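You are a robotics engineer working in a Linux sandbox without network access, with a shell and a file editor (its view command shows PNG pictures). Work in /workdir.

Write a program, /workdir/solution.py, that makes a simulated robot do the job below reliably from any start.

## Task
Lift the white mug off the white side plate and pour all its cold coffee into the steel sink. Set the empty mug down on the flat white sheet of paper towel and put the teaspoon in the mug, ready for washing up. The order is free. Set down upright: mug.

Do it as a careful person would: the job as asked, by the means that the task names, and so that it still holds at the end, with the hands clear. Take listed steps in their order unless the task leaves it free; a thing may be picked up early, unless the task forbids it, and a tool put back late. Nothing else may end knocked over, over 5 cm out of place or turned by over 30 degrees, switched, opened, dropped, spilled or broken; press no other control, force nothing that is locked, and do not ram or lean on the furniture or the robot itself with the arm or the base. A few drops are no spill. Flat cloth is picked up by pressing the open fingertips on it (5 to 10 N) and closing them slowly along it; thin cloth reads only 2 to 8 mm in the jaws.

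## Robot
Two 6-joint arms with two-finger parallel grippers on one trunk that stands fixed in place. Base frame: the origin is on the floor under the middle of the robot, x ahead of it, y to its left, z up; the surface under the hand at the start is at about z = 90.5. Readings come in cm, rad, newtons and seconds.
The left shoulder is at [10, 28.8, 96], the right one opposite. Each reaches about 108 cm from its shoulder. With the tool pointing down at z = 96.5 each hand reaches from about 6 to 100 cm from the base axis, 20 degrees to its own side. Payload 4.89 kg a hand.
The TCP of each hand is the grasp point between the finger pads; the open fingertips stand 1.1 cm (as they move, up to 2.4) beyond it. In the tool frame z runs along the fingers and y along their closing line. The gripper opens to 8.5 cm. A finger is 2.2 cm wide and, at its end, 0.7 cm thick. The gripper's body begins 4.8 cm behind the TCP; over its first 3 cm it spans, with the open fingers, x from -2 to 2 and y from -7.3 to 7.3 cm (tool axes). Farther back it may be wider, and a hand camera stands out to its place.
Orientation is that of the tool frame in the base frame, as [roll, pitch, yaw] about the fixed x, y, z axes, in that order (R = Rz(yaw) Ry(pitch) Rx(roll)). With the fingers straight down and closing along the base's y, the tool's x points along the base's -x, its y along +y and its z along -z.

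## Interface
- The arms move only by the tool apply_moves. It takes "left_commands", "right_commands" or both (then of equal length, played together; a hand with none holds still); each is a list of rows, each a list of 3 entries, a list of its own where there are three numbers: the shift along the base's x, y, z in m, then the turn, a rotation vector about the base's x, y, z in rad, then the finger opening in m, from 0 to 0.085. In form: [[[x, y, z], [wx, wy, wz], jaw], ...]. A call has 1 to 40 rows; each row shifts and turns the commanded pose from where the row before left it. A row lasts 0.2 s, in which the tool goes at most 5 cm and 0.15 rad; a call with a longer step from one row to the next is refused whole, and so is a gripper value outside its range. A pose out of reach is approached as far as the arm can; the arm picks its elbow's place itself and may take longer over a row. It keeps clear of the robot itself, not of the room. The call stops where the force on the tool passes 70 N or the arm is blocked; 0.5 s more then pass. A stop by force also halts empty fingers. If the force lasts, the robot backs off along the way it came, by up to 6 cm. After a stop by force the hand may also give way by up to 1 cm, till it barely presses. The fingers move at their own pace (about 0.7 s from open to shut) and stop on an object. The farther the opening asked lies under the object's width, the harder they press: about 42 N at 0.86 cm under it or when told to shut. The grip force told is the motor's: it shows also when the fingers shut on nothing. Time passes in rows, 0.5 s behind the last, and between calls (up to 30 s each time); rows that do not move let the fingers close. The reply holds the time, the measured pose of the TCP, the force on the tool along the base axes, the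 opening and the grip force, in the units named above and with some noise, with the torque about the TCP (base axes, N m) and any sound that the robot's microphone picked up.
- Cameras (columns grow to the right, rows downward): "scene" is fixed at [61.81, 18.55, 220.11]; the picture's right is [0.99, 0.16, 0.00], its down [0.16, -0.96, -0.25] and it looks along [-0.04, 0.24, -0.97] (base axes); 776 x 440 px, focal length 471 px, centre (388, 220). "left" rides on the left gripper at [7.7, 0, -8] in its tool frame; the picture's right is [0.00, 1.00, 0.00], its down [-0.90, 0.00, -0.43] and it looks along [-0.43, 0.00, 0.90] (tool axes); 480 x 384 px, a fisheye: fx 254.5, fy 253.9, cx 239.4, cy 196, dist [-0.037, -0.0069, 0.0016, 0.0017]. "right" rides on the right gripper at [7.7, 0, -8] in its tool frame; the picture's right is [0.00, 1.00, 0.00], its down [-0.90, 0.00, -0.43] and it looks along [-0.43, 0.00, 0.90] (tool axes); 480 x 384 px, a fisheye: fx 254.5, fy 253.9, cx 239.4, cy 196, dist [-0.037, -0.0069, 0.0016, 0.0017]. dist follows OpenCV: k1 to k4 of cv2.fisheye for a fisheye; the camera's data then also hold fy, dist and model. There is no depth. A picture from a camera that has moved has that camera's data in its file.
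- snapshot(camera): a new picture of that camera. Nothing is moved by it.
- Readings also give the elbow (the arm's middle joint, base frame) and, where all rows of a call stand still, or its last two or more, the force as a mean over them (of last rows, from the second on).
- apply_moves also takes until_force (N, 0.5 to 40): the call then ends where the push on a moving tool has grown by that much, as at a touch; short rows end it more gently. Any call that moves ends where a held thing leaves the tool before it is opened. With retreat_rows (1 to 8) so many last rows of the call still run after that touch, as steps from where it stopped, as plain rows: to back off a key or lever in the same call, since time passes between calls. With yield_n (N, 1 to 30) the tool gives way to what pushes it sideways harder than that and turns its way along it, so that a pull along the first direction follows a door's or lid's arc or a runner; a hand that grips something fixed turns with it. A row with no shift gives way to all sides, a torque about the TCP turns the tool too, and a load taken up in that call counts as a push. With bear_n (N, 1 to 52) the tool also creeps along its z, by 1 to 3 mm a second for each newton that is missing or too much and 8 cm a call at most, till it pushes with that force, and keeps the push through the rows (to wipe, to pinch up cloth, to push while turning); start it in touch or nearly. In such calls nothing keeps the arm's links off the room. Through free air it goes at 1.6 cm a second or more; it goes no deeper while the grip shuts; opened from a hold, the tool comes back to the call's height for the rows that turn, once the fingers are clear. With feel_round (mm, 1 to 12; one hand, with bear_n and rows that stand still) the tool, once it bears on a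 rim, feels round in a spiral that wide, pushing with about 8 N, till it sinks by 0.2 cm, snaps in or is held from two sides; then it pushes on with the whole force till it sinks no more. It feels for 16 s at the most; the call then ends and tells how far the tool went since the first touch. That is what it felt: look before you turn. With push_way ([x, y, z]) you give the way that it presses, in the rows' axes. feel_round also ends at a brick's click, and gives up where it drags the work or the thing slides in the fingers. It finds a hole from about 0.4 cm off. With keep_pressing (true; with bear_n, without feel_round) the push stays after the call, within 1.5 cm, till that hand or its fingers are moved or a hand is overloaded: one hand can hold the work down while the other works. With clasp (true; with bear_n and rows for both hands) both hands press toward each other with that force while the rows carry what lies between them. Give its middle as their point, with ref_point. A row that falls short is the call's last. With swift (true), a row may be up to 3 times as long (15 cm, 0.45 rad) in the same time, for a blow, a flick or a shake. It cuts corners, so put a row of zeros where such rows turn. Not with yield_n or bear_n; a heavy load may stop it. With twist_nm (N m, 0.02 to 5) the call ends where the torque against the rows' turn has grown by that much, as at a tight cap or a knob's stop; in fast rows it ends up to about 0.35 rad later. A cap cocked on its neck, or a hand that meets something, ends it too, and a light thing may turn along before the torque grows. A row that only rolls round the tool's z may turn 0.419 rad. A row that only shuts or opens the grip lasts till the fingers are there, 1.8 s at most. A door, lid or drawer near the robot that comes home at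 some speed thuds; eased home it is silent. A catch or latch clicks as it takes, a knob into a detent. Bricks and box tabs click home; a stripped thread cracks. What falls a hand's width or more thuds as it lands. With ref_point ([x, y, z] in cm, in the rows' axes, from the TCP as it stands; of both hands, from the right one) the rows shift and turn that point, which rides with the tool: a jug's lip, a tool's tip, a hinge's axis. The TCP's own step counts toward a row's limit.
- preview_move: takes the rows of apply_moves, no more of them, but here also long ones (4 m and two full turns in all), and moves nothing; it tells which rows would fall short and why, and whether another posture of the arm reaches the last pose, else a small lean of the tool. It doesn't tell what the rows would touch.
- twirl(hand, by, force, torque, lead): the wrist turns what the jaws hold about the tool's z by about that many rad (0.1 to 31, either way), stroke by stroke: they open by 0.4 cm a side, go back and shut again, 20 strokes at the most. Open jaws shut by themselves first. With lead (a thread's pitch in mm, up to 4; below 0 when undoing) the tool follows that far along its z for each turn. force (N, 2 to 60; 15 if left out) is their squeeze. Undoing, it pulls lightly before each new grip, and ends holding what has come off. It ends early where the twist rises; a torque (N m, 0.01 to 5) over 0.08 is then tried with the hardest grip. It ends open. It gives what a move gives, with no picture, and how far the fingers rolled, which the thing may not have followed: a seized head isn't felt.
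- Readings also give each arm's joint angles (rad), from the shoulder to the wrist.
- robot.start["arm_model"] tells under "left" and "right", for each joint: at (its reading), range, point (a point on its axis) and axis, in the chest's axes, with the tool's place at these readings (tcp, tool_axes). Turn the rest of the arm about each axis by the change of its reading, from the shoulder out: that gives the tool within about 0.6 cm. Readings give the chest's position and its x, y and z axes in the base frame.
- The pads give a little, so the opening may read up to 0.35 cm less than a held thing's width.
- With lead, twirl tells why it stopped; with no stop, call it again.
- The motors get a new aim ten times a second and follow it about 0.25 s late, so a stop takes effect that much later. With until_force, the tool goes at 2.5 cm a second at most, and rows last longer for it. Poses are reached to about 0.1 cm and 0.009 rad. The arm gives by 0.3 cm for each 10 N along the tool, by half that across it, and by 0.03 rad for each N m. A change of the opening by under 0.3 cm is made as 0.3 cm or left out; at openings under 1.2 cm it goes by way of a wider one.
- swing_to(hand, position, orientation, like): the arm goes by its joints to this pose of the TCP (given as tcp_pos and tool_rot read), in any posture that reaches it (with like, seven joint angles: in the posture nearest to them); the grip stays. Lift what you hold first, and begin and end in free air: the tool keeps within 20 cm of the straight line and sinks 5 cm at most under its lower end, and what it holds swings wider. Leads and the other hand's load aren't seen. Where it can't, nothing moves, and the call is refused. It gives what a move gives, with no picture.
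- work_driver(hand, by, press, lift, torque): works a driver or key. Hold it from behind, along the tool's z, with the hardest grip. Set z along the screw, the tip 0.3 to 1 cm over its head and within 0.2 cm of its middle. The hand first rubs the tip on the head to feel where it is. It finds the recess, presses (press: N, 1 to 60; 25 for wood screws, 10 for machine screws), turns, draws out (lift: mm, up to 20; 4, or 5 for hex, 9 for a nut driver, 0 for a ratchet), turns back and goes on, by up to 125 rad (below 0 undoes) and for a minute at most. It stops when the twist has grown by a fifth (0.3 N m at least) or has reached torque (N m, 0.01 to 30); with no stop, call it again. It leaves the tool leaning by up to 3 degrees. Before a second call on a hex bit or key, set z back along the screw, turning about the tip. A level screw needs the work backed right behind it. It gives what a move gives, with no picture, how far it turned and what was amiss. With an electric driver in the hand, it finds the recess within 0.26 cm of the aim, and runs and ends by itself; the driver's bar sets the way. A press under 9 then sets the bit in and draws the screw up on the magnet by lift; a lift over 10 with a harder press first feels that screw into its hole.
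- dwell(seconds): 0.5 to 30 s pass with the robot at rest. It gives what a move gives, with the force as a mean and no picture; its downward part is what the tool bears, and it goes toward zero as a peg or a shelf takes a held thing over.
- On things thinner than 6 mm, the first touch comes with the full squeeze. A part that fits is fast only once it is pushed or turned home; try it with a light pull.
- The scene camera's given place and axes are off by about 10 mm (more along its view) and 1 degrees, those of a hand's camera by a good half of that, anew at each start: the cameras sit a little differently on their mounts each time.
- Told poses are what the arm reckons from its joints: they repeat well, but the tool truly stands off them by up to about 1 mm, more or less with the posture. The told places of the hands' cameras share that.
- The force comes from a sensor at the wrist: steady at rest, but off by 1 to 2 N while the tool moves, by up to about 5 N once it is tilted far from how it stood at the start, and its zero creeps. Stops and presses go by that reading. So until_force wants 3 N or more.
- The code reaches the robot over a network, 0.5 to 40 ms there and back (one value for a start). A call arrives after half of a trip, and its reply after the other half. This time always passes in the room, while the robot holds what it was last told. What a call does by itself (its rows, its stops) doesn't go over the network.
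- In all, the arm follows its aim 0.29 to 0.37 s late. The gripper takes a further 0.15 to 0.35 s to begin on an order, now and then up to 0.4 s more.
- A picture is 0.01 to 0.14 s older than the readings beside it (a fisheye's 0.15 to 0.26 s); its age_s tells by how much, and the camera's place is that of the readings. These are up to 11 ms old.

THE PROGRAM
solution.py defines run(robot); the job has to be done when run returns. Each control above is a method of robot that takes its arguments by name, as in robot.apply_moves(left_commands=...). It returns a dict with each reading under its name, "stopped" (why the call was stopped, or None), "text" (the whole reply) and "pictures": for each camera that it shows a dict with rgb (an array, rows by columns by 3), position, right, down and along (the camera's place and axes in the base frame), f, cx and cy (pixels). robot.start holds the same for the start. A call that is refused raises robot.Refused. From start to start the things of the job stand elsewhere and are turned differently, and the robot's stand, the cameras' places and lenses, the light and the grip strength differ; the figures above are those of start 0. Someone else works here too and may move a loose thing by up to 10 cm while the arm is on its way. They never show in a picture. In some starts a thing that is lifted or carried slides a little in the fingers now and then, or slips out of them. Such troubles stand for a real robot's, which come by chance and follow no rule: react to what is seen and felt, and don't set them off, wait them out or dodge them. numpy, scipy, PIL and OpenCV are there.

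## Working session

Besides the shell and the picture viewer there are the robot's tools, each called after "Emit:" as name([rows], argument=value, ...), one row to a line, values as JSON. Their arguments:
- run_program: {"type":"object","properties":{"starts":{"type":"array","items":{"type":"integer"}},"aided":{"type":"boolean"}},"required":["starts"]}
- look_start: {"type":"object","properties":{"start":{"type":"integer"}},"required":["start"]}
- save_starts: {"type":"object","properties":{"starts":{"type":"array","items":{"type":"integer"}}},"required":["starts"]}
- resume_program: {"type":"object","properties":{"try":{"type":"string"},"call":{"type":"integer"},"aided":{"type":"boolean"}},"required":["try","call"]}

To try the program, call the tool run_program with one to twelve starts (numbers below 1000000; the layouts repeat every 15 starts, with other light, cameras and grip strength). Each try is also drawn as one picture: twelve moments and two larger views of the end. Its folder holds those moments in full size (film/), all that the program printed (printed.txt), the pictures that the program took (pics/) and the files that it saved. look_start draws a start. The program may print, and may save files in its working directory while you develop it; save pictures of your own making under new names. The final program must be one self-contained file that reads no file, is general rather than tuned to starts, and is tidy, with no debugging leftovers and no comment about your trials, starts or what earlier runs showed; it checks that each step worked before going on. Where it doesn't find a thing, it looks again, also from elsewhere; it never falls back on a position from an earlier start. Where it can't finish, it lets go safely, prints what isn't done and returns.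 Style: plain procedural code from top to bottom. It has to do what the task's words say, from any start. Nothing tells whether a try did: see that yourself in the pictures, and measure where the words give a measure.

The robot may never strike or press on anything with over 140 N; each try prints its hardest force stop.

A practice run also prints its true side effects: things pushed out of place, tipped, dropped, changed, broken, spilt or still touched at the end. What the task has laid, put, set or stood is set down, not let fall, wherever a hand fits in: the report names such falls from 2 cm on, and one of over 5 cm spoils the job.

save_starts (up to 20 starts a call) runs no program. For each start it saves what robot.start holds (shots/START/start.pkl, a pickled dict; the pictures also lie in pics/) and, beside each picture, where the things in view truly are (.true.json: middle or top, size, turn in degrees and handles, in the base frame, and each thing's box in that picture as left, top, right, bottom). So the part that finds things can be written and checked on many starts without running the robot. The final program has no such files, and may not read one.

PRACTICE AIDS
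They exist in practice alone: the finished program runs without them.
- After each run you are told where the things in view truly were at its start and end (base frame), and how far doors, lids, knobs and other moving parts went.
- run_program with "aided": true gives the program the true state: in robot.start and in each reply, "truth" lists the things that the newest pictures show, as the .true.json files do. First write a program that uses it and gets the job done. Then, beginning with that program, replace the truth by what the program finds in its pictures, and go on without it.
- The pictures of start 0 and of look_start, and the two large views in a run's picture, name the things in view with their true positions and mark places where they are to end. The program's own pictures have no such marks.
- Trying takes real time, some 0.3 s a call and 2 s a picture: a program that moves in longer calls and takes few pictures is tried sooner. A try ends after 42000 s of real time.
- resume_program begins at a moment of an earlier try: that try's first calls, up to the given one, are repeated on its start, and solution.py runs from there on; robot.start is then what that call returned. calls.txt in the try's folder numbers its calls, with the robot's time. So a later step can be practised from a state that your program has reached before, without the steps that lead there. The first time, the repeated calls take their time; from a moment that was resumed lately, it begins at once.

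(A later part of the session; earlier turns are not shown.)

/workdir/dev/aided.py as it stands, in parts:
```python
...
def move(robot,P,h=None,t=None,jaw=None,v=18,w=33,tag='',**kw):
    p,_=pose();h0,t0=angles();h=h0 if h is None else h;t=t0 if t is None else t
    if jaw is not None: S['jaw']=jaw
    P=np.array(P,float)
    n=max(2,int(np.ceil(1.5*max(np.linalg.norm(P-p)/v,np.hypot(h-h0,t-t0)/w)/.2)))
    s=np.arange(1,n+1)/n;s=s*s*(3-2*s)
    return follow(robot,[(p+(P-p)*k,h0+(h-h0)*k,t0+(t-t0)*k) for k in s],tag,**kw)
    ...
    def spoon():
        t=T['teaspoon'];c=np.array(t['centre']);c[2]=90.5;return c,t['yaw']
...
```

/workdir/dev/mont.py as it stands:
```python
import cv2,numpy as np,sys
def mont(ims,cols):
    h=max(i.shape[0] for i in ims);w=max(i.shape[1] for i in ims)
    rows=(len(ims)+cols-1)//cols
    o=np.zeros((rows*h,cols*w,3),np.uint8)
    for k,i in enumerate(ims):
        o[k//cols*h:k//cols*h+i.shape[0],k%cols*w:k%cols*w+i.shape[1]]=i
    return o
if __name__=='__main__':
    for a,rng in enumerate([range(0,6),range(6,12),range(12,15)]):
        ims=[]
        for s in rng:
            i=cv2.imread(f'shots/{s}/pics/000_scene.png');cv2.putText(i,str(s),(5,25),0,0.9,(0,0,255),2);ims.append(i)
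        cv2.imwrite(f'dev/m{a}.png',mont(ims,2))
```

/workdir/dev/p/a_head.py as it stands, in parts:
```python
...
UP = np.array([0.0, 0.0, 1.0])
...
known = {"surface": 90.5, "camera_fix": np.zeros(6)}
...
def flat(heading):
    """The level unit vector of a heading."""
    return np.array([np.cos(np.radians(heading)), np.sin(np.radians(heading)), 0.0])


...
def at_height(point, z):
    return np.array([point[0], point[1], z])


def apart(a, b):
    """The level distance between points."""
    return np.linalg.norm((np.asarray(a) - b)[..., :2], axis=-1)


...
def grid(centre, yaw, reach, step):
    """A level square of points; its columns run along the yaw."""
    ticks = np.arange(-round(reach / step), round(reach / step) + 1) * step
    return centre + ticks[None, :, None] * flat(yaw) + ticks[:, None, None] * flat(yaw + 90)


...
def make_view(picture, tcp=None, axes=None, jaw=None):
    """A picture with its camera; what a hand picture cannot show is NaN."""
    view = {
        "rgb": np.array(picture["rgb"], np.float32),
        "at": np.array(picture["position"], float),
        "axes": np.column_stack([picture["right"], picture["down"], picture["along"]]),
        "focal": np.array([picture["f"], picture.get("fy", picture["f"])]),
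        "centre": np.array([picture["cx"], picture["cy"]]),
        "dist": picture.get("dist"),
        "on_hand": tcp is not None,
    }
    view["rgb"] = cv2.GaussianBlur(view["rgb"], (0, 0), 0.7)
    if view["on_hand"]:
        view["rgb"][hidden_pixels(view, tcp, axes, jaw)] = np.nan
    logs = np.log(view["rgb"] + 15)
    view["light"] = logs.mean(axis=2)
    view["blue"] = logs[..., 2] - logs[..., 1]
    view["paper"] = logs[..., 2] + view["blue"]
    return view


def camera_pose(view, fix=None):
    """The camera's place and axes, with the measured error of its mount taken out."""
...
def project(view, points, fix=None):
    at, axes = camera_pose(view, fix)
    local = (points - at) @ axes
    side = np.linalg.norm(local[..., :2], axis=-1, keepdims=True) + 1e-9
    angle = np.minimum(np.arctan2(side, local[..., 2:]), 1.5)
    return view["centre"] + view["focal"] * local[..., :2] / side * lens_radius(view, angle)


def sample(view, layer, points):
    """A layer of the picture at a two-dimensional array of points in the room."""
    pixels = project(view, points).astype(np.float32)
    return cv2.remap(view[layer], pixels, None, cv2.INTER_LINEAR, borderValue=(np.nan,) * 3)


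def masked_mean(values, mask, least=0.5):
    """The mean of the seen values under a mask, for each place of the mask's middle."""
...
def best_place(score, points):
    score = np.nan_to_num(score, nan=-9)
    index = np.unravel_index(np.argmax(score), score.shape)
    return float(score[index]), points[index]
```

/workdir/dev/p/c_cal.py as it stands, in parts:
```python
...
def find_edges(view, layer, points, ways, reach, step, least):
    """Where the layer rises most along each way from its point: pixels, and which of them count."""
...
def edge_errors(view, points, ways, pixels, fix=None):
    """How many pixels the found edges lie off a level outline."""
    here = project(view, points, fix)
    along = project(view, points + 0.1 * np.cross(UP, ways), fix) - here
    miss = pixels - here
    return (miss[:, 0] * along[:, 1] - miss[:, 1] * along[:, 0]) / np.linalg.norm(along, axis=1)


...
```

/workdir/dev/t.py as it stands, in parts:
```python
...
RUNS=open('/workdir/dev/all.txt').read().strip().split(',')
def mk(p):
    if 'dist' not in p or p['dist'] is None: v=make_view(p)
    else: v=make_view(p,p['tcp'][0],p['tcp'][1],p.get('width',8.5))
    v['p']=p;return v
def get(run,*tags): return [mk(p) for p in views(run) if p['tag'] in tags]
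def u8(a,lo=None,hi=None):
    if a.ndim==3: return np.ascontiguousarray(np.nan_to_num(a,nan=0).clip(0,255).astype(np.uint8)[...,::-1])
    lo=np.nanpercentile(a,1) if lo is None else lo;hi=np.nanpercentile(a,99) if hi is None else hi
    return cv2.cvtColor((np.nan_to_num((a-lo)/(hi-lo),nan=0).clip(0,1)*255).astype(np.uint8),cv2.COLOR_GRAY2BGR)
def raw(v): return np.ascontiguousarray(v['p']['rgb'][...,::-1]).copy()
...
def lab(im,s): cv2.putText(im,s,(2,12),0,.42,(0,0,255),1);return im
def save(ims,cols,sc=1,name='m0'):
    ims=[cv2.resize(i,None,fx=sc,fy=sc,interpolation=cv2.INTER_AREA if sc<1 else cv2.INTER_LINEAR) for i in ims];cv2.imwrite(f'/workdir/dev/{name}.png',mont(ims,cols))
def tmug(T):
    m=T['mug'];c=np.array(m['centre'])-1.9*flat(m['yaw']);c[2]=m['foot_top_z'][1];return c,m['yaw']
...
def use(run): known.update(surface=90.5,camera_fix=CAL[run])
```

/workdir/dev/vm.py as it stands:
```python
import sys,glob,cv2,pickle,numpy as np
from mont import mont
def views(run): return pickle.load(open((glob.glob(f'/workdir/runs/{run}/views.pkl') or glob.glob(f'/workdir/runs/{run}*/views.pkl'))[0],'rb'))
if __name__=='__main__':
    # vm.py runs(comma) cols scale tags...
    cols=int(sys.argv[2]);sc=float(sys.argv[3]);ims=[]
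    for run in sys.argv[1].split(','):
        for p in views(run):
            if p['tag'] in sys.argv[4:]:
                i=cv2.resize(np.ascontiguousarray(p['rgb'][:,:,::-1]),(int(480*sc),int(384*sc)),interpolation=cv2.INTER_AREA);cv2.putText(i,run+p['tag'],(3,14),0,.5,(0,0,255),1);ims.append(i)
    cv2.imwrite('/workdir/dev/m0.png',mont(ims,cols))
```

View /workdir/dev/m0.png

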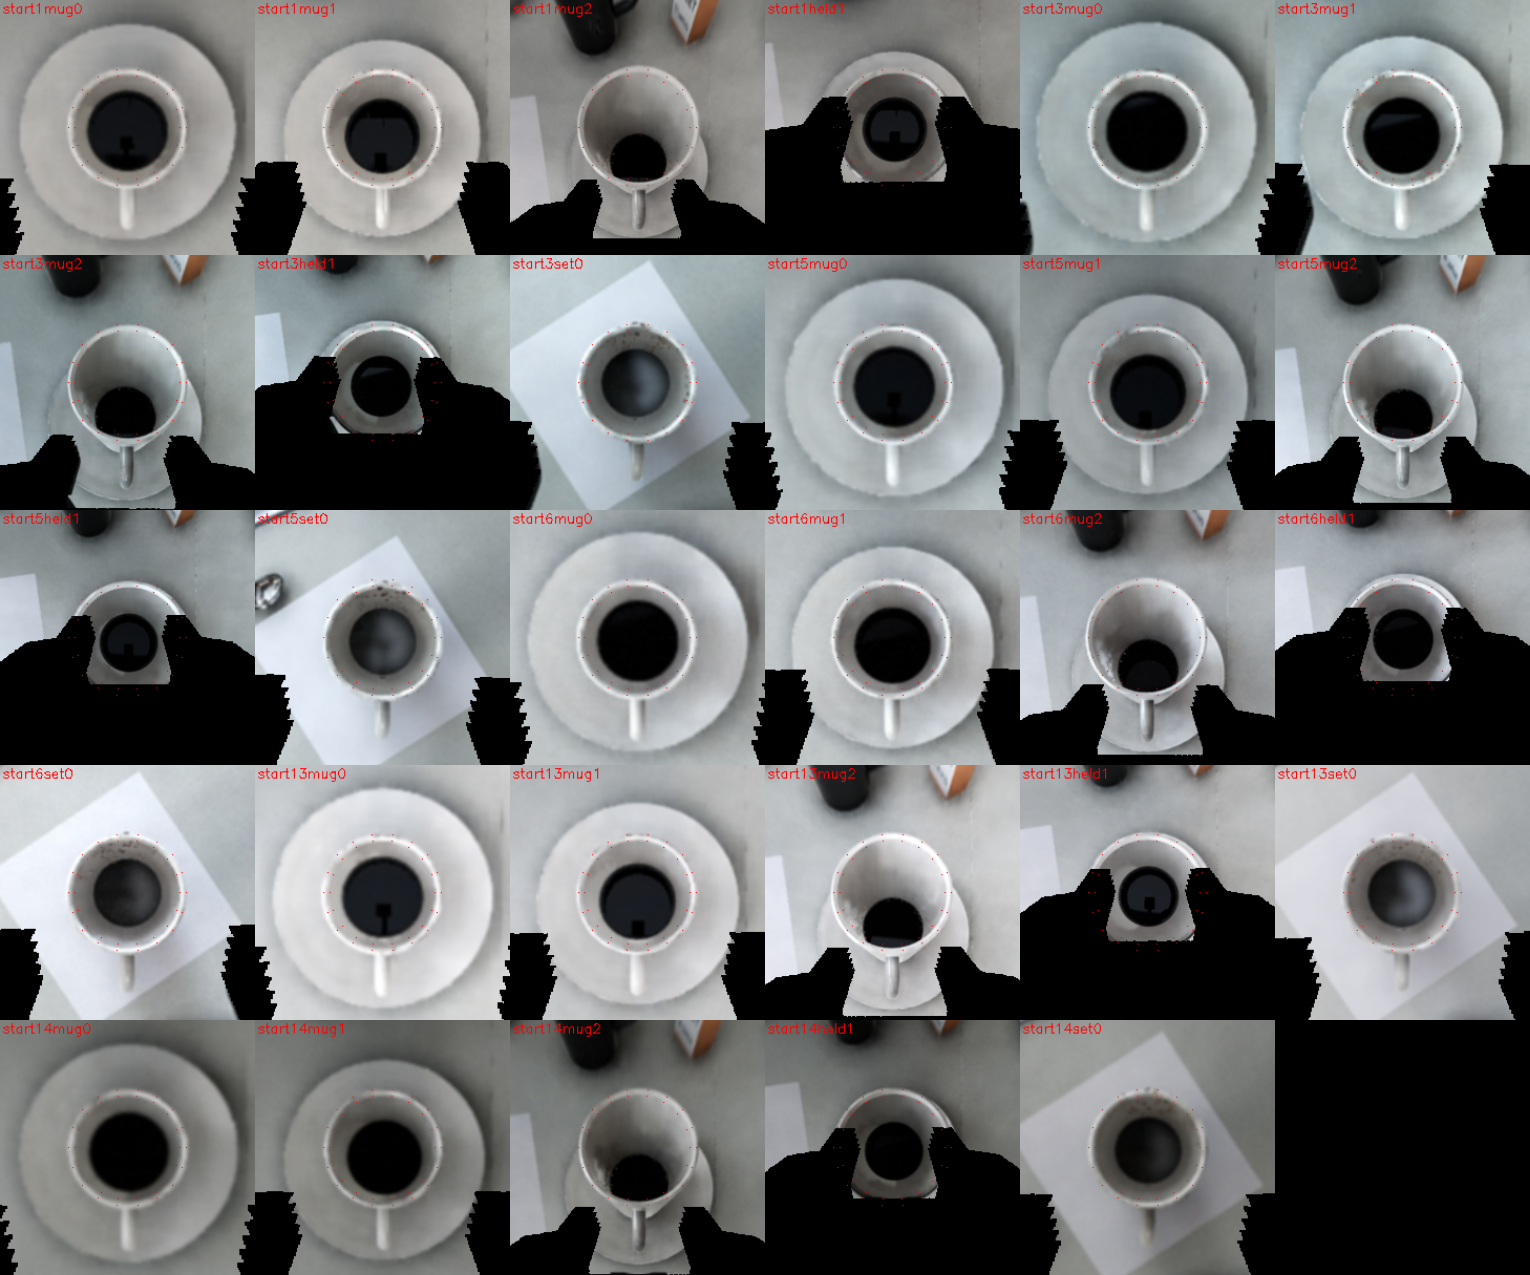

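```bash
cd /workdir/dev; cat > p/d_mug.py <<'E'


# ---------------------------------------------------------------- mug

MUG_HEIGHT = 10.5
MUG_RADIUS = 3.9
MUG_INNER = 3.5


def circle_score(light, step, contrast):
    """For each middle of a circle as wide as the mug's inside: does it get lighter outward all round?"""
    rises = np.nan_to_num(np.gradient(light)) / step
    rises /= np.hypot(*rises) + contrast
    size = round(MUG_INNER / step) + 2
    offsets = np.mgrid[-size:size + 1, -size:size + 1] * step
    radius = np.hypot(*offsets) + 1e-9
    ring = np.clip(1 - np.abs(radius - MUG_INNER) / step, 0, 1)
    return sum(cv2.filter2D(rise.astype(np.float32), -1, ring / ring.sum() * offset / radius,
                            borderType=cv2.BORDER_CONSTANT) for rise, offset in zip(rises, offsets))


def find_circle(view, near, reach, heights, contrast, step=0.1):
    """The best such level circle at one of the heights: its score and middle."""
    found = []
    for height in heights:
        points = grid(at_height(near, height), 0, reach + MUG_RADIUS + 0.5, step)
        score = circle_score(sample(view, "light", points), step, contrast)
        score[apart(points, near) > reach] = np.nan
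        found.append(best_place(score, points))
    return max(found, key=lambda circle: circle[0])
E
cat > x1.py <<'E'
exec(open('t.py').read())
for run in RUNS:
  use(run);out=[]
  for v in get(run,'mug1','mug2','set0','held1','tw4'):
    tag=v['p']['tag']
    if tag in('held1','tw4'):
        l=np.log(cv2.GaussianBlur(v['p']['rgb'].astype(np.float32),(0,0),.7)+15);v['light']=l.mean(2)
    m,y=tmug(v['p']['truth'])
    s,c=find_circle(v,m,2,m[2]+np.arange(-2,2,.1),.3,.07)
    s2,c2=find_circle(v,m,2,m[2]+np.arange(-12,-2,.1),3,.07)
    out.append(f"{tag} {s:.2f} "+' '.join('%4.1f'%k for k in c-m)+f" {s2:.2f} "+' '.join('%4.1f'%k for k in c2-m))
  print(run[9:].ljust(2),'|'.join(out))
E
time python x1.py
```

```text
0  mug1 0.79 -0.1 -0.1  0.5 0.54 -0.1  0.0 -7.6|mug2 0.83 -0.1 -0.1  0.2 0.41  0.3  0.5 -8.1|held1 0.56 -0.3  1.0 -1.5 0.62 -0.1 -0.1 -7.0|tw4 0.69  0.1 -0.1 -1.0 0.58 -0.7  0.7 -11.4|set0 0.83 -0.1  0.1  0.5 0.39 -0.1  0.0 -11.3
1  mug1 0.80 -0.2 -0.1  0.8 0.62  0.0  0.0 -7.1|mug2 0.82 -0.1 -0.2  0.4 0.43  0.1  0.1 -6.9|held1 0.57 -0.1 -0.1  0.6 0.63  0.1 -0.1 -6.8
2  mug1 0.78 -0.2  0.2  0.8 0.61 -0.1  0.3 -7.1|mug2 0.84 -0.1  0.1  0.4 0.38  0.1  0.4 -7.0|held1 0.55 -0.1  0.1  0.3 0.66 -0.1  0.1 -6.8|tw4 0.72  0.1  0.1  0.3 0.62  0.0  0.1 -10.5|set0 0.84  0.1  0.1  0.7 0.47  0.1  0.2 -10.9
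3  mug1 0.81 -0.2 -0.1  0.8 0.68  0.0 -0.1 -7.6|mug2 0.81 -0.1 -0.1  0.2 0.42 -0.1 -0.1 -6.9|held1 0.53 -0.1  1.1 -2.0 0.70  0.0 -0.1 -7.1|tw4 0.63 -0.3  0.2 -0.5 0.60  0.1 -0.1 -10.8|set0 0.86  0.0 -0.1  0.3 0.48  0.0 -0.1 -11.1
4  mug1 0.84 -0.1 -0.1  0.5 0.67  0.1  0.0 -7.5|mug2 0.86 -0.1 -0.1  0.3 0.40  0.0  0.0 -6.8|held1 0.61  0.0  0.0  0.2 0.69  0.0  0.0 -6.9|tw4 0.63  0.0  0.1  0.1 0.64  0.0  0.0 -10.6|set0 0.88  0.0 -0.1  0.6 0.53  0.1 -0.1 -10.9
5  mug1 0.80 -0.2 -0.2  0.8 0.63  0.1 -0.1 -7.3|mug2 0.84 -0.2 -0.3  0.3 0.42  0.1  0.1 -7.2|held1 0.55 -0.6  0.8 -1.8 0.68 -0.1 -0.2 -7.0|tw4 0.59 -0.2 -0.2 -1.8 0.60 -0.1  0.5 -11.2|set0 0.85  0.1 -0.2  0.5 0.46  0.1 -0.2 -11.1
6  mug1 0.83 -0.2  0.0  0.8 0.67 -0.1  0.0 -7.5|mug2 0.73 -0.2 -0.1  0.4 0.45  0.0  0.1 -7.0|held1 0.60  0.0  0.4 -0.5 0.70 -0.1  0.0 -7.0|tw4 0.73 -0.4  0.4 -0.2 0.65 -0.1 -0.1 -10.5|set0 0.83 -0.1 -0.1  0.6 0.49 -0.1 -0.2 -11.0
7  mug1 0.82 -0.1 -0.1  0.9 0.64  0.1  0.1 -7.6|mug2 0.82 -0.1 -0.2  0.3 0.40  0.1  0.1 -7.0|held1 0.52  0.1  0.4 -0.6 0.68  0.1 -0.1 -7.0|tw4 0.72 -0.1  0.1  0.1 0.62  0.0  0.0 -10.7|set0 0.87  0.0 -0.1  0.7 0.53  0.0  0.0 -11.2
8  mug1 0.80 -0.2 -0.2  0.5 0.57 -0.1 -0.1 -7.3|mug2 0.77 -0.1 -0.4  0.3 0.58  0.1 -0.1 -7.3|held1 0.50  0.1 -0.2  0.2 0.63 -0.1 -0.2 -6.9|tw4 0.61  0.1  0.0  0.2 0.57  0.2 -0.1 -10.6|set0 0.85  0.1  0.0  0.6 0.43  0.2 -0.1 -11.0
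9  mug1 0.78 -0.1 -0.1  0.8 0.67  0.1  0.0 -7.4|mug2 0.79 -0.1 -0.3  0.5 0.39  0.1  0.0 -6.8|held1 0.54  0.6  0.8 -1.6 0.70 -0.1 -0.1 -6.7|tw4 0.70 -0.1  0.1  0.0 0.66 -0.1  0.1 -10.6|set0 0.84  0.1 -0.1  0.9 0.57  0.1 -0.1 -10.8
10 mug1 0.84 -0.1  0.0  0.5 0.58  0.0  0.1 -7.4|mug2 0.84 -0.1 -0.1  0.3 0.40  0.1  0.2 -7.1|held1 0.54  0.0  1.1 -2.0 0.64  0.0  0.1 -7.0|tw4 0.65 -0.4  0.4 -0.4 0.57  0.1  0.0 -10.6|set0 0.85  0.0  0.1  0.5 0.40  0.0  0.1 -11.1
11 mug1 0.80 -0.1 -0.1  0.6 0.58  0.0  0.0 -7.5|mug2 0.83 -0.1 -0.1  0.2 0.46  0.1  0.1 -7.1|held1 0.53  0.1  0.0  0.1 0.65  0.1  0.0 -7.1|tw4 0.61  0.1  0.0  0.2 0.56  0.0  0.0 -10.6|set0 0.83  0.0  0.0  0.5 0.41  0.1  0.0 -11.0
12 mug1 0.82 -0.3 -0.1  0.8 0.67 -0.1  0.0 -7.6|mug2 0.80 -0.2 -0.1  0.3 0.43  0.0  0.1 -7.1|held1 0.56  0.0  0.3 -0.6 0.69 -0.1 -0.1 -7.1|tw4 0.67 -0.4  0.2 -0.2 0.62  0.0 -0.1 -10.5|set0 0.85 -0.1 -0.1  0.5 0.52  0.0 -0.1 -11.2
13 mug1 0.77 -0.3 -0.1  0.9 0.60 -0.1  0.0 -7.4|mug2 0.78 -0.2 -0.1  0.3 0.43 -0.1  0.0 -7.0|held1 0.52 -0.7  1.0 -1.7 0.65 -0.1 -0.1 -6.9|tw4 0.63 -0.5  0.1 -0.3 0.57 -0.1 -0.1 -10.5|set0 0.82 -0.1 -0.1  0.5 0.42  0.0 -0.1 -11.0
14 mug1 0.83 -0.1 -0.1  0.7 0.60  0.1  0.0 -8.1|mug2 0.75 -0.2 -0.1  0.3 0.36  0.1  0.1 -7.1|held1 0.57  0.2  0.3 -0.5 0.66  0.1  0.0 -7.3|tw4 0.73 -0.2  0.4 -0.3 0.57  0.1  0.1 -10.9|set0 0.85  0.0 -0.1  0.4 0.46  0.1 -0.1 -11.7
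real	1m36.716s
user	1m33.:00s
sys	0m1.696s
```

```bash
cd /workdir/dev; python - <<'E'
s=open('p/a_head.py').read()
s=s.replace("""    if view["on_hand"]:
        view["rgb"][hidden""","""    if jaw is not None:
        view["rgb"][hidden""")
open('p/a_head.py','w').write(s)
s=open('t.py').read()
s=s.replace("p.get('width',8.5))","p.get('width',8.5) if not 7.5<p.get('width',8.5)<8 else None)")
open('t.py','w').write(s)
E
cat > p/d_mug.py <<'E'


# ---------------------------------------------------------------- mug

MUG_HEIGHT = 10.5
MUG_RADIUS = 3.9
RIM_RADIUS = 3.62
DISC_RADIUS = 3.35


def ring_mask(radius, width, step):
    """Weights of a ring, with the row and column offsets of their cells."""
    size = round((radius + width) / step)
    offsets = np.mgrid[-size:size + 1, -size:size + 1] * step
    return np.clip(1 - np.abs(np.hypot(*offsets) - radius) / width, 0, 1), offsets


def circle_score(light, radius, step, contrast):
    """For each middle of a circle: does it get lighter outward all round?"""
    rises = np.nan_to_num(np.gradient(light)) / step
    rises /= np.hypot(*rises) + contrast
    ring, offsets = ring_mask(radius, step, step)
    return sum(cv2.filter2D(rise, -1, ring / ring.sum() * offset / radius, borderType=cv2.BORDER_CONSTANT)
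               for rise, offset in zip(rises, offsets))


def fit_circle(view, middle, radius, reach, least):
    """Fits a level circle to the edge near it: its middle, and the share of it that was seen."""
    ways = np.array([flat(heading) for heading in range(0, 360, 6)])
    for _ in range(2):
        pixels, good = find_edges(view, "light", middle + radius * ways, ways, reach, 0.05, least)
        if good.sum() < 15:
            return middle, 0.0
        fit = least_squares(lambda guess: edge_errors(view, guess + radius * ways, ways, pixels)[good],
                            middle, loss="soft_l1", f_scale=0.5)
        middle = fit.x
    return middle, np.sum(np.abs(fit.fun) < 1.5) / len(ways)


def find_mug(view, near, reach):
    """The white mug is a light rim with something dark in it: its score and the rim's middle."""
    step = 0.15
    points = grid(at_height(near, known["surface"] + MUG_HEIGHT + 0.3), 0, reach + 5, step)
    light = sample(view, "light", points)
    rim = masked_mean(light, ring_mask(RIM_RADIUS + 0.1, 0.2, step)[0])
    inside = (ring_mask(0, DISC_RADIUS - 0.5, step)[0] > 0).astype(np.uint8)
    darkest = cv2.erode(cv2.blur(np.nan_to_num(light, nan=6), (7, 7)), inside)
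    score = circle_score(light, RIM_RADIUS, step, 0.2) * np.clip((rim - darkest) / 0.7, 0, 1)
    score[apart(points, near) > reach] = np.nan
    return best_place(score, points)


def find_disc(view, rim, reach):
    """The dark disc in the mug, which is the coffee or else the bottom: its middle and the share seen."""
    found = []
    for depth in np.arange(1.5, 15, 0.4):
        points = grid(rim - UP * depth, 0, reach + 4, 0.12)
        score = circle_score(sample(view, "light", points), DISC_RADIUS, 0.12, 2.0)
        found.append(best_place(np.where(apart(points, rim) < reach, score, np.nan), points))
    return fit_circle(view, max(found, key=lambda disc: disc[0])[1], DISC_RADIUS, 0.5, 0.12)


def find_handle(view, rim):
    """The heading from the mug's axis to its handle, a narrow bar outside the rim."""
    headings = np.arange(0, 360, 2.0)
    radii, sides = np.arange(4.8, 7.0, 0.2), (-0.9, -0.2, 0.2, 0.9)
    scores = []
    for heading in headings:
        points = np.array([[rim - UP * 1.6 + radius * flat(heading) + side * flat(heading + 90) for radius in radii]
                           for side in sides])
        right, *bar, left = sample(view, "light", points)
        bar = np.mean(bar, axis=0)
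        ridge = np.abs(bar - right) + np.abs(bar - left) - np.abs(right - left)
        scores.append(np.clip(np.nan_to_num(ridge), 0, 0.4).mean())
    return headings[np.argmax(scores)], max(scores), max(s for s,h in zip(scores,headings) if abs((h-headings[np.argmax(scores)]+180)%360-180)>20)
E
cat > x1.py <<'E'
exec(open('t.py').read())
f3=lambda d:' '.join('%5.2f'%k for k in d)
for run in RUNS:
  use(run);out=[]
  for v in get(run,'mug1','mug2','set0'):
    tag=v['p']['tag']
    m,y=tmug(v['p']['truth'])
    s,c=find_mug(v,m+[2,3,0],14);r,sh=fit_circle(v,c,RIM_RADIUS,.35,.02)
    o=f"{tag} {s:.2f} {f3(r-m)} {sh:.2f}"
    if tag!='mug2':
        d,sh=find_disc(v,c,1);h,a,b=find_handle(v,r);o+=f" D {f3(d-m)} {sh:.2f} H {(h-y+180)%360-180:3.0f} {a:.2f} {b:.2f}"
    out.append(o)
  print(run[9:].ljust(2),'|'.join(out))
E
time python x1.py
```

```text
0  mug1 0.82 -0.12 -0.04 -0.15 0.98 D -0.12 -0.06 -6.72 0.95 H  -1 0.33 0.03|mug2 0.76  0.04 -0.00 -0.09 0.92|set0 0.81 -0.10  0.06 -0.20 0.98 D -0.08 -0.02 -10.01 0.93 H   3 0.16 0.01
1  mug1 0.78 -0.13 -0.06  0.18 0.95 D -0.06 -0.06 -6.14 1.00 H   1 0.38 0.03|mug2 0.66 -0.17  0.19 -0.25 0.32
2  mug1 0.75 -0.15  0.23  0.14 0.98 D -0.12  0.22 -6.11 1.00 H  -1 0.36 0.04|mug2 0.61 -0.03  0.23  0.08 0.48|set0 0.82  0.05  0.16 -0.03 0.97 D  0.07  0.16 -9.56 1.00 H -137 0.11 0.09
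3  mug1 0.79 -0.17 -0.09  0.11 0.97 D -0.04 -0.09 -6.50 1.00 H  -1 0.39 0.08|mug2 0.78 -0.01 -0.04 -0.14 0.78|set0 0.83 -0.07 -0.05 -0.17 0.95 D  0.01 -0.05 -9.81 1.00 H   4 0.12 0.08
4  mug1 0.81 -0.10 -0.08  0.08 1.00 D -0.02 -0.09 -6.36 1.00 H  -1 0.40 0.05|mug2 0.68  0.03  0.02  0.00 0.85|set0 0.83  0.00 -0.07  0.03 0.93 D  0.06 -0.10 -9.61 1.00 H   7 0.15 0.02
5  mug1 0.80 -0.14 -0.14  0.13 0.92 D -0.01 -0.19 -6.24 1.00 H  -1 0.40 0.04|mug2 0.71 -0.04 -0.11 -0.05 0.87|set0 0.81  0.07 -0.25 -0.13 0.93 D  0.16 -0.21 -9.73 1.00 H   3 0.26 0.05
6  mug1 0.82 -0.20  0.01  0.17 1.00 D -0.11 -0.07 -6.41 1.00 H  -1 0.37 0.04|mug2 0.70 -0.28  0.27 -0.18 0.45|set0 0.78 -0.12 -0.11  0.00 0.98 D -0.03 -0.17 -9.69 1.00 H   3 0.28 0.04
7  mug1 0.76 -0.12 -0.00  0.21 0.97 D -0.02 -0.03 -6.42 1.00 H  -1 0.40 0.06|mug2 0.72 -0.12  0.35 -0.36 0.53|set0 0.87 -0.03 -0.02  0.12 1.00 D  0.04 -0.05 -9.88 1.00 H   8 0.06 0.04
8  mug1 0.80 -0.18 -0.15 -0.05 1.00 D -0.19 -0.10 -6.34 0.87 H  -3 0.32 0.03|mug2 0.70 -0.02 -0.22 -0.06 0.75|set0 0.83  0.18 -0.00 -0.08 0.98 D  0.16 -0.03 -9.65 1.00 H   1 0.10 0.01
9  mug1 0.76 -0.06 -0.09  0.14 0.90 D -0.03 -0.12 -6.26 1.00 H  -1 0.36 0.03|mug2 0.64 -0.15  0.08 -0.02 0.48|set0 0.84  0.02 -0.06  0.37 0.98 D  0.08 -0.14 -9.52 1.00 H   1 0.15 0.02
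10 mug1 0.84 -0.07  0.09 -0.10 0.98 D -0.01  0.04 -6.34 1.00 H  -1 0.39 0.07|mug2 0.74  0.02  0.13 -0.07 0.87|set0 0.81 -0.04  0.07 -0.19 0.97 D  0.06  0.08 -9.70 1.00 H   2 0.20 0.04
11 mug1 0.81 -0.12 -0.05 -0.03 1.00 D -0.06 -0.02 -6.49 1.00 H  -1 0.37 0.04|mug2 0.73  0.04 -0.02 -0.10 0.87|set0 0.79 -0.01 -0.04 -0.12 0.95 D  0.03 -0.02 -9.76 1.00 H   2 0.11 0.04
12 mug1 0.81 -0.27 -0.04  0.17 0.93 D -0.16 -0.06 -6.49 1.00 H   1 0.39 0.06|mug2 0.69 -0.28  0.16 -0.12 0.43|set0 0.82 -0.07 -0.05 -0.17 0.93 D -0.02 -0.03 -9.89 1.00 H   2 0.32 0.04
13 mug1 0.72 -0.23 -0.06  0.23 1.00 D -0.12 -0.09 -6.35 1.00 H   1 0.34 0.04|mug2 0.64 -0.08 -0.01  0.01 0.83|set0 0.79 -0.10 -0.10 -0.13 0.93 D -0.03 -0.11 -9.66 1.00 H   3 0.15 0.03
14 mug1 0.83 -0.10 -0.07 -0.02 0.95 D  0.06 -0.10 -6.93 1.00 H  -1 0.40 0.02|mug2 0.75  0.06  0.00 -0.10 0.72|set0 0.79  0.00 -0.07 -0.30 1.00 D  0.10 -0.09 -10.38 1.00 H   6 0.25 0.05
real	0m9.162s
user	0m8.864s
sys	0m0.372s
```

```bash
cd /workdir/dev; cat > x2.py <<'E'
exec(open('t.py').read())
ims=[]
for run in RUNS:
  use(run)
  for v in get(run,'tw0','sp0','sp1','sp2')[:4]:
    t=v['p']['truth']['teaspoon'];c=at_height(t['centre'],91.3)
    P=grid(c,t['yaw'],10,.06)[::-1][125:-125]
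    ims.append(lab(u8(sample(v,'rgb',P)),run[9:]+v['p']['tag']))
save(ims,4,1.1)
E
python x2.py
```

```text
(no output)
```

View /workdir/dev/m0.png

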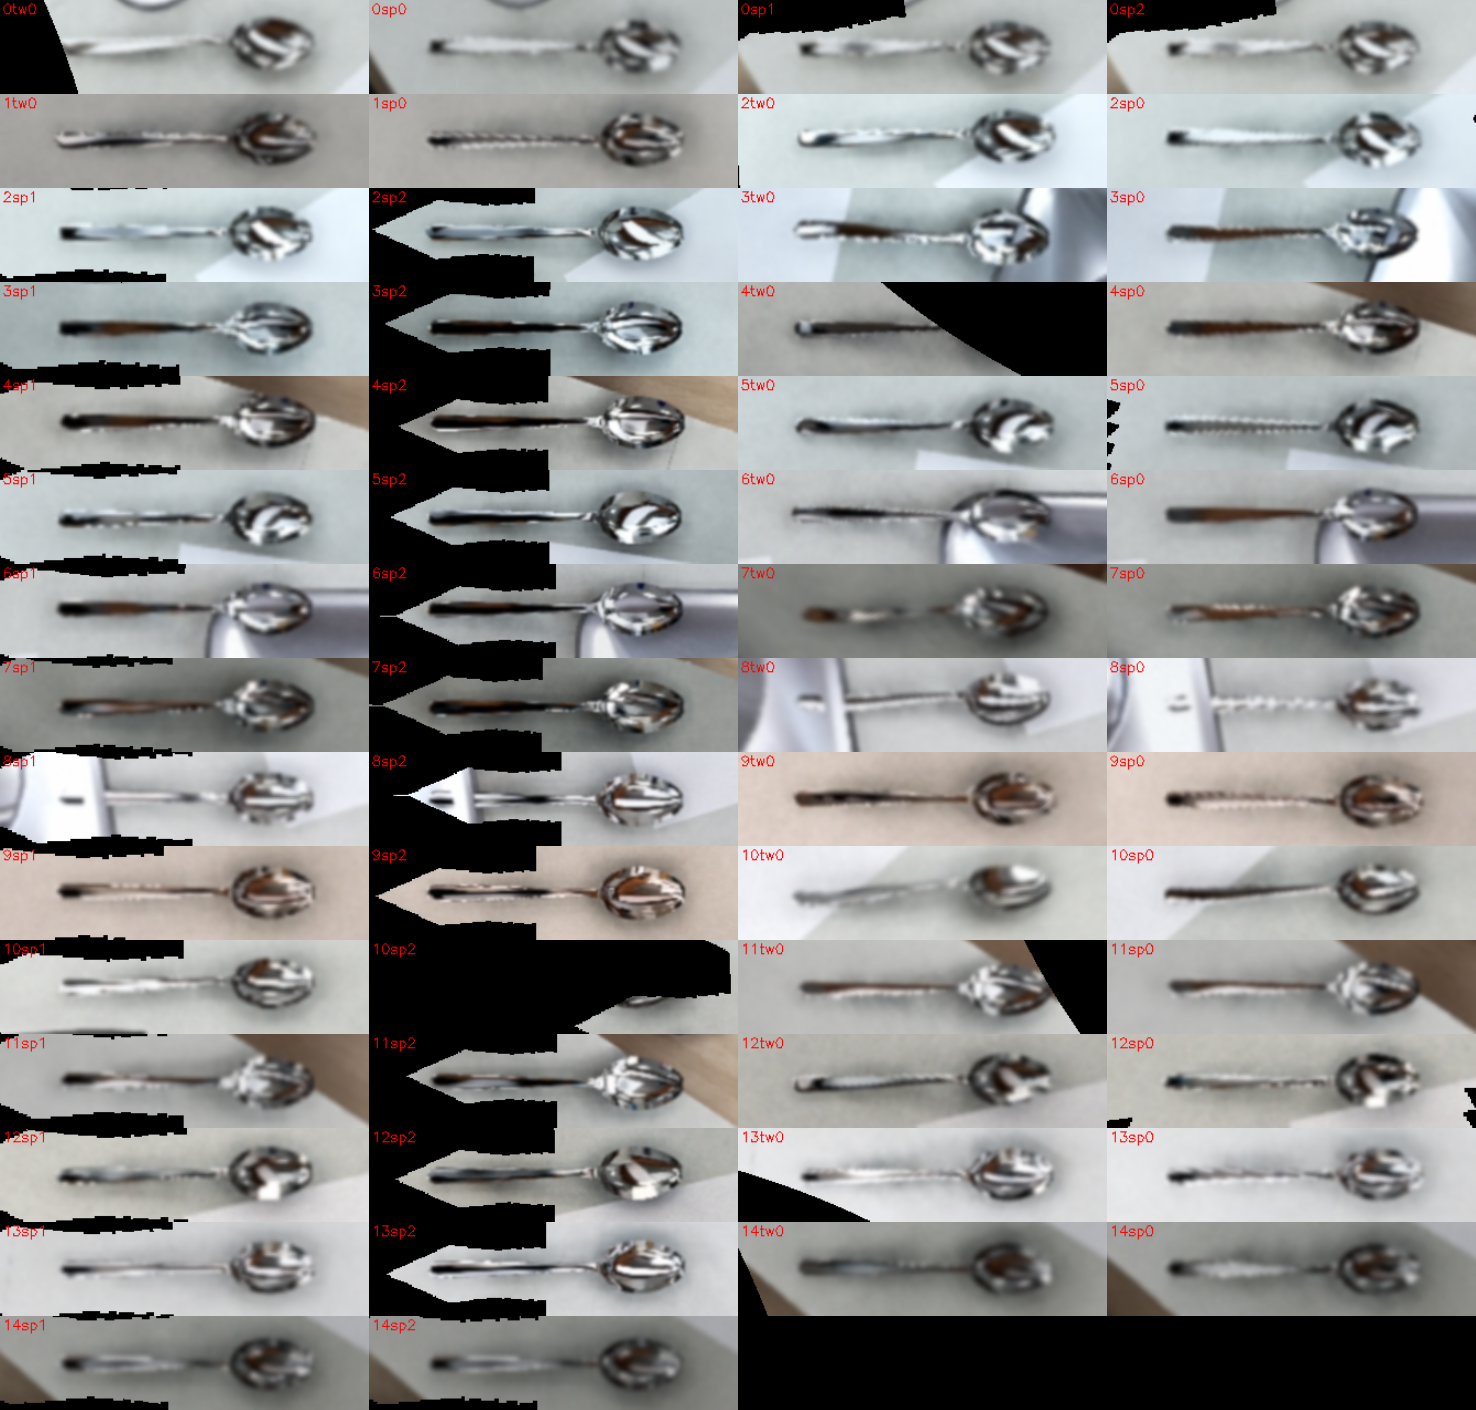

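```bash
cd /workdir/dev; python - <<'E'
s=open('p/a_head.py').read()
s=s.replace("""    return view


def camera_pose""","""    slope = np.hypot(*np.gradient(view["light"])) ** 2
    view["busy"] = cv2.GaussianBlur(slope / (slope + 0.035 ** 2), (5, 5), 0.8)
    return view


def camera_pose""")
open('p/a_head.py','w').write(s)
E
cat > p/e_spoon.py <<'E'


# ---------------------------------------------------------------- spoon

SPOON_LENGTH = 14.0
BOWL_AT = 4.6            # from the spoon's middle to that of its bowl


def spoon_parts():
    """Points of the bowl, around it, of the handle and on its two sides: along, across and up from the middle."""
    def oval(long, wide, count):
        angles = np.linspace(0.7, 2 * np.pi - 0.7, count) + np.pi
        return np.column_stack([BOWL_AT + long * np.cos(angles), wide * np.sin(angles), np.full(count, 1.2)])

    def line(side):
        along = np.linspace(-6.8, 1.4, 22)
        return np.column_stack([along, side + 0 * along, np.interp(along, [-5, 0.5], [0.2, 1.25])])

    bowl = np.concatenate([oval(2.3, 1.35, 24), oval(1.7, 0.9, 16), oval(0.9, 0.4, 8)])
    return [bowl, oval(3.2, 2.2, 28), np.concatenate([line(-0.25), line(0.25)]), line(-1.25), line(1.25)]


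def spoon_scores(view, poses):
    """For each (x, y, heading): are bowl and handle busier than what lies around them?"""
    ahead = np.array([flat(heading) for heading in poses[:, 2]])
    frames = np.stack([ahead, np.cross(UP, ahead), np.broadcast_to(UP, ahead.shape)], axis=1)
    middles = np.column_stack([poses[:, :2], np.full(len(poses), known["surface"])])
    means = []
    for part, unseen in zip(spoon_parts(), (0, 0.3, 0, 0.3, 0.3)):
        means.append(np.nan_to_num(sample(view, "busy", middles[:, None] + part @ frames), nan=unseen).mean(axis=1))
    bowl, around, handle, right, left = means
    return np.sqrt(np.clip(bowl - around, 0, 1) * np.clip(handle - (right + left) / 2, 0, 1))


def find_spoon(view, near, reach,all=False):
    """The lying spoon: its score, its middle and the heading from its handle to its bowl."""
    step = 0.3
    points = grid(at_height(near, known["surface"] + 1.2), 0, reach + BOWL_AT + 4, step)
    busy = sample(view, "busy", points)
    bowls = masked_mean(busy, ring_mask(0, 2.2, step)[0]) - masked_mean(busy, ring_mask(3.2, 0.6, step)[0])
    bowls[apart(points, near) > reach + BOWL_AT] = np.nan
    found = []
    for _ in range(10):
        bowl = best_place(bowls, points)[1]
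        bowls[apart(points, bowl) < 2] = np.nan
        poses = np.array([[*(bowl - BOWL_AT * flat(heading))[:2], heading] for heading in range(0, 360, 3)])
        pose = poses[np.argmax(spoon_scores(view, poses))]
        for size in (0.4, 0.2, 0.1, 0.05):
            poses = pose + size * np.mgrid[-2:3, -2:3, -10:11:5].reshape(3, -1).T
            scores = spoon_scores(view, poses)
            pose = poses[np.argmax(scores)]
        found.append((scores.max(), at_height(pose, known["surface"]), pose[2] % 360))
    if all: return found
    return max(found, key=lambda spoon: spoon[0])
E
cat > x1.py <<'E'
exec(open('t.py').read())
for run in RUNS:
  use(run);out=[]
  for v in get(run,'tw0','tw1','sp0','sp0b','sp1','sp2')[:6]:
    t=v['p']['truth']['teaspoon'];c=np.array(t['centre']);y=t['yaw']
    F=find_spoon(v,np.array(v['p']['truth']['paper towel']['centre']),35,True)
    ok=[f for f in F if apart(f[1],c)<1.5 and abs((f[2]-y+180)%360-180)<15];bad=max([f[0] for f in F if not(apart(f[1],c)<1.5 and abs((f[2]-y+180)%360-180)<15)])
    if ok:
        s,m,h=max(ok,key=lambda f:f[0]);out.append(f"{s:.2f}/{bad:.2f} {(m-c)@flat(y):4.1f} {(m-c)@flat(y+90):4.1f} {(h-y+180)%360-180:2.0f}")
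    else: out.append(f"  - /{bad:.2f}             ")
  print(run[9:].ljust(2),' | '.join(out))
E
time python x1.py
```

```text
0  0.59/0.47  0.1 -0.3  0 | 0.55/0.58 -0.4  0.2  0 | 0.63/0.54 -0.1  0.1  0 | 0.58/0.41 -0.1  0.0  1 | 0.60/0.40 -0.1  0.0  2
1  0.71/0.53 -0.1  0.0 -1 | 0.63/0.54 -0.3 -0.0  0 | 0.68/0.55  0.0 -0.0  0
2  0.69/0.58 -0.1  0.1  0 | 0.54/0.53 -0.1  0.2  1 | 0.66/0.48  0.1  0.2 -0 | 0.67/0.40 -0.2  0.1  0 | 0.73/0.32 -0.0  0.1  0
3  0.55/0.53  0.4  0.2  1 | 0.63/0.52  0.1  0.1 -0 | 0.71/0.47  0.0  0.1 -0 | 0.76/0.44 -0.0  0.1  0 | 0.73/0.51 -0.0  0.1  0 | 0.75/0.37 -0.0  0.0  0
4    - /0.50              | 0.59/0.51 -0.0 -0.1 -1 | 0.63/0.55  0.0  0.1 -0 | 0.67/0.51  0.1  0.1 -1 | 0.66/0.53 -0.1  0.0 -0
5  0.58/0.56  0.0 -0.1  4 | 0.53/0.55  0.1 -0.2  4 | 0.59/0.51 -0.4 -0.4 -1 | 0.60/0.47 -0.1 -0.1  2 | 0.63/0.51 -0.1 -0.2  1 | 0.64/0.32 -0.3 -0.1  1
6  0.55/0.53 -0.3  0.2  2 | 0.54/0.58 -0.2  0.0 -1 | 0.61/0.60  0.1  0.2  0 |   - /0.61              |   - /0.58              | 0.65/0.50 -0.1  0.1  0
7  0.46/0.45  0.9 -0.1 -0 |   - /0.53              | 0.58/0.46  0.1 -0.1  2 | 0.57/0.46  0.1  0.1 -0 | 0.63/0.54  0.1  0.1  0 | 0.72/0.31  0.0 -0.1  0
8  0.58/0.50  0.1  0.1 -2 | 0.53/0.44 -0.0  0.1 -1 | 0.58/0.52 -0.1  0.0 -2 | 0.61/0.57 -0.0  0.0  1 | 0.63/0.35 -0.1 -0.0 -1
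9  0.67/0.53  0.1 -0.1 -0 | 0.54/0.60 -0.5 -0.1  0 | 0.67/0.59 -0.0 -0.1 -2 | 0.68/0.49  0.0  0.1 -1 | 0.68/0.37  0.0  0.0 -1
10 0.51/0.52 -0.2 -0.2 -2 | 0.55/0.39 -0.2  0.1  0 | 0.68/0.60 -0.1  0.1  0 | 0.64/0.48  0.1  0.1  1 | 0.61/0.60  0.1  0.0  2 |   - /0.39             
11 0.63/0.51 -0.0 -0.2 -2 | 0.46/0.57 -0.2 -0.1 -0 | 0.65/0.38  0.1  0.0 -2 | 0.63/0.39  0.1 -0.1 -2 | 0.65/0.54  0.2  0.0 -2 | 0.66/0.39 -0.0 -0.1 -1
12 0.64/0.49 -0.2 -0.1  1 | 0.52/0.50 -0.1  0.1  1 | 0.65/0.50 -0.1 -0.1  2 | 0.64/0.45  0.0 -0.1  2 | 0.63/0.35 -0.1 -0.0  2 | 0.65/0.40 -0.1  0.0  1
13 0.60/0.54  0.3 -0.0  0 | 0.57/0.56  0.0 -0.1  0 | 0.66/0.52 -0.0 -0.0 -0 | 0.69/0.43 -0.0  0.0  0 | 0.62/0.48  0.1 -0.0  0 | 0.68/0.34  0.0  0.0  0
14 0.49/0.53 -0.1 -0.1 -3 | 0.44/0.55 -0.2  0.0 -0 | 0.52/0.50 -0.2 -0.1  0 | 0.52/0.48 -0.3 -0.1  0 | 0.53/0.57 -0.1 -0.1  0 | 0.53/0.58 -0.2 -0.1  0
real	0m19.392s
user	0m18.796s
sys	0m0.385s
```

```bash
cd /workdir/dev; cat > x2.py <<'E'
exec(open('t.py').read())
ims=[]
for run in ['008_start6','008_start14','007_start9','007_start8']:
  use(run)
  for v in get(run,'tw1','sp0b'):
    c=np.array(v['p']['truth']['paper towel']['centre'])
    F=find_spoon(v,c,35,True)
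    im=raw(v)
    for s,m,h in F:
        if s>.4:
            a,b=project(v,np.array([m-7*flat(h),m+7*flat(h)+UP])).astype(int);cv2.arrowedLine(im,tuple(a),tuple(b),(0,0,255),1);cv2.putText(im,'%.2f'%s,tuple(b),0,.4,(0,255,255))
    ims+=[im,u8(v['busy'],0,1)]
save(ims,4,.8)
E
python x2.py
```

```text
(no output)
```

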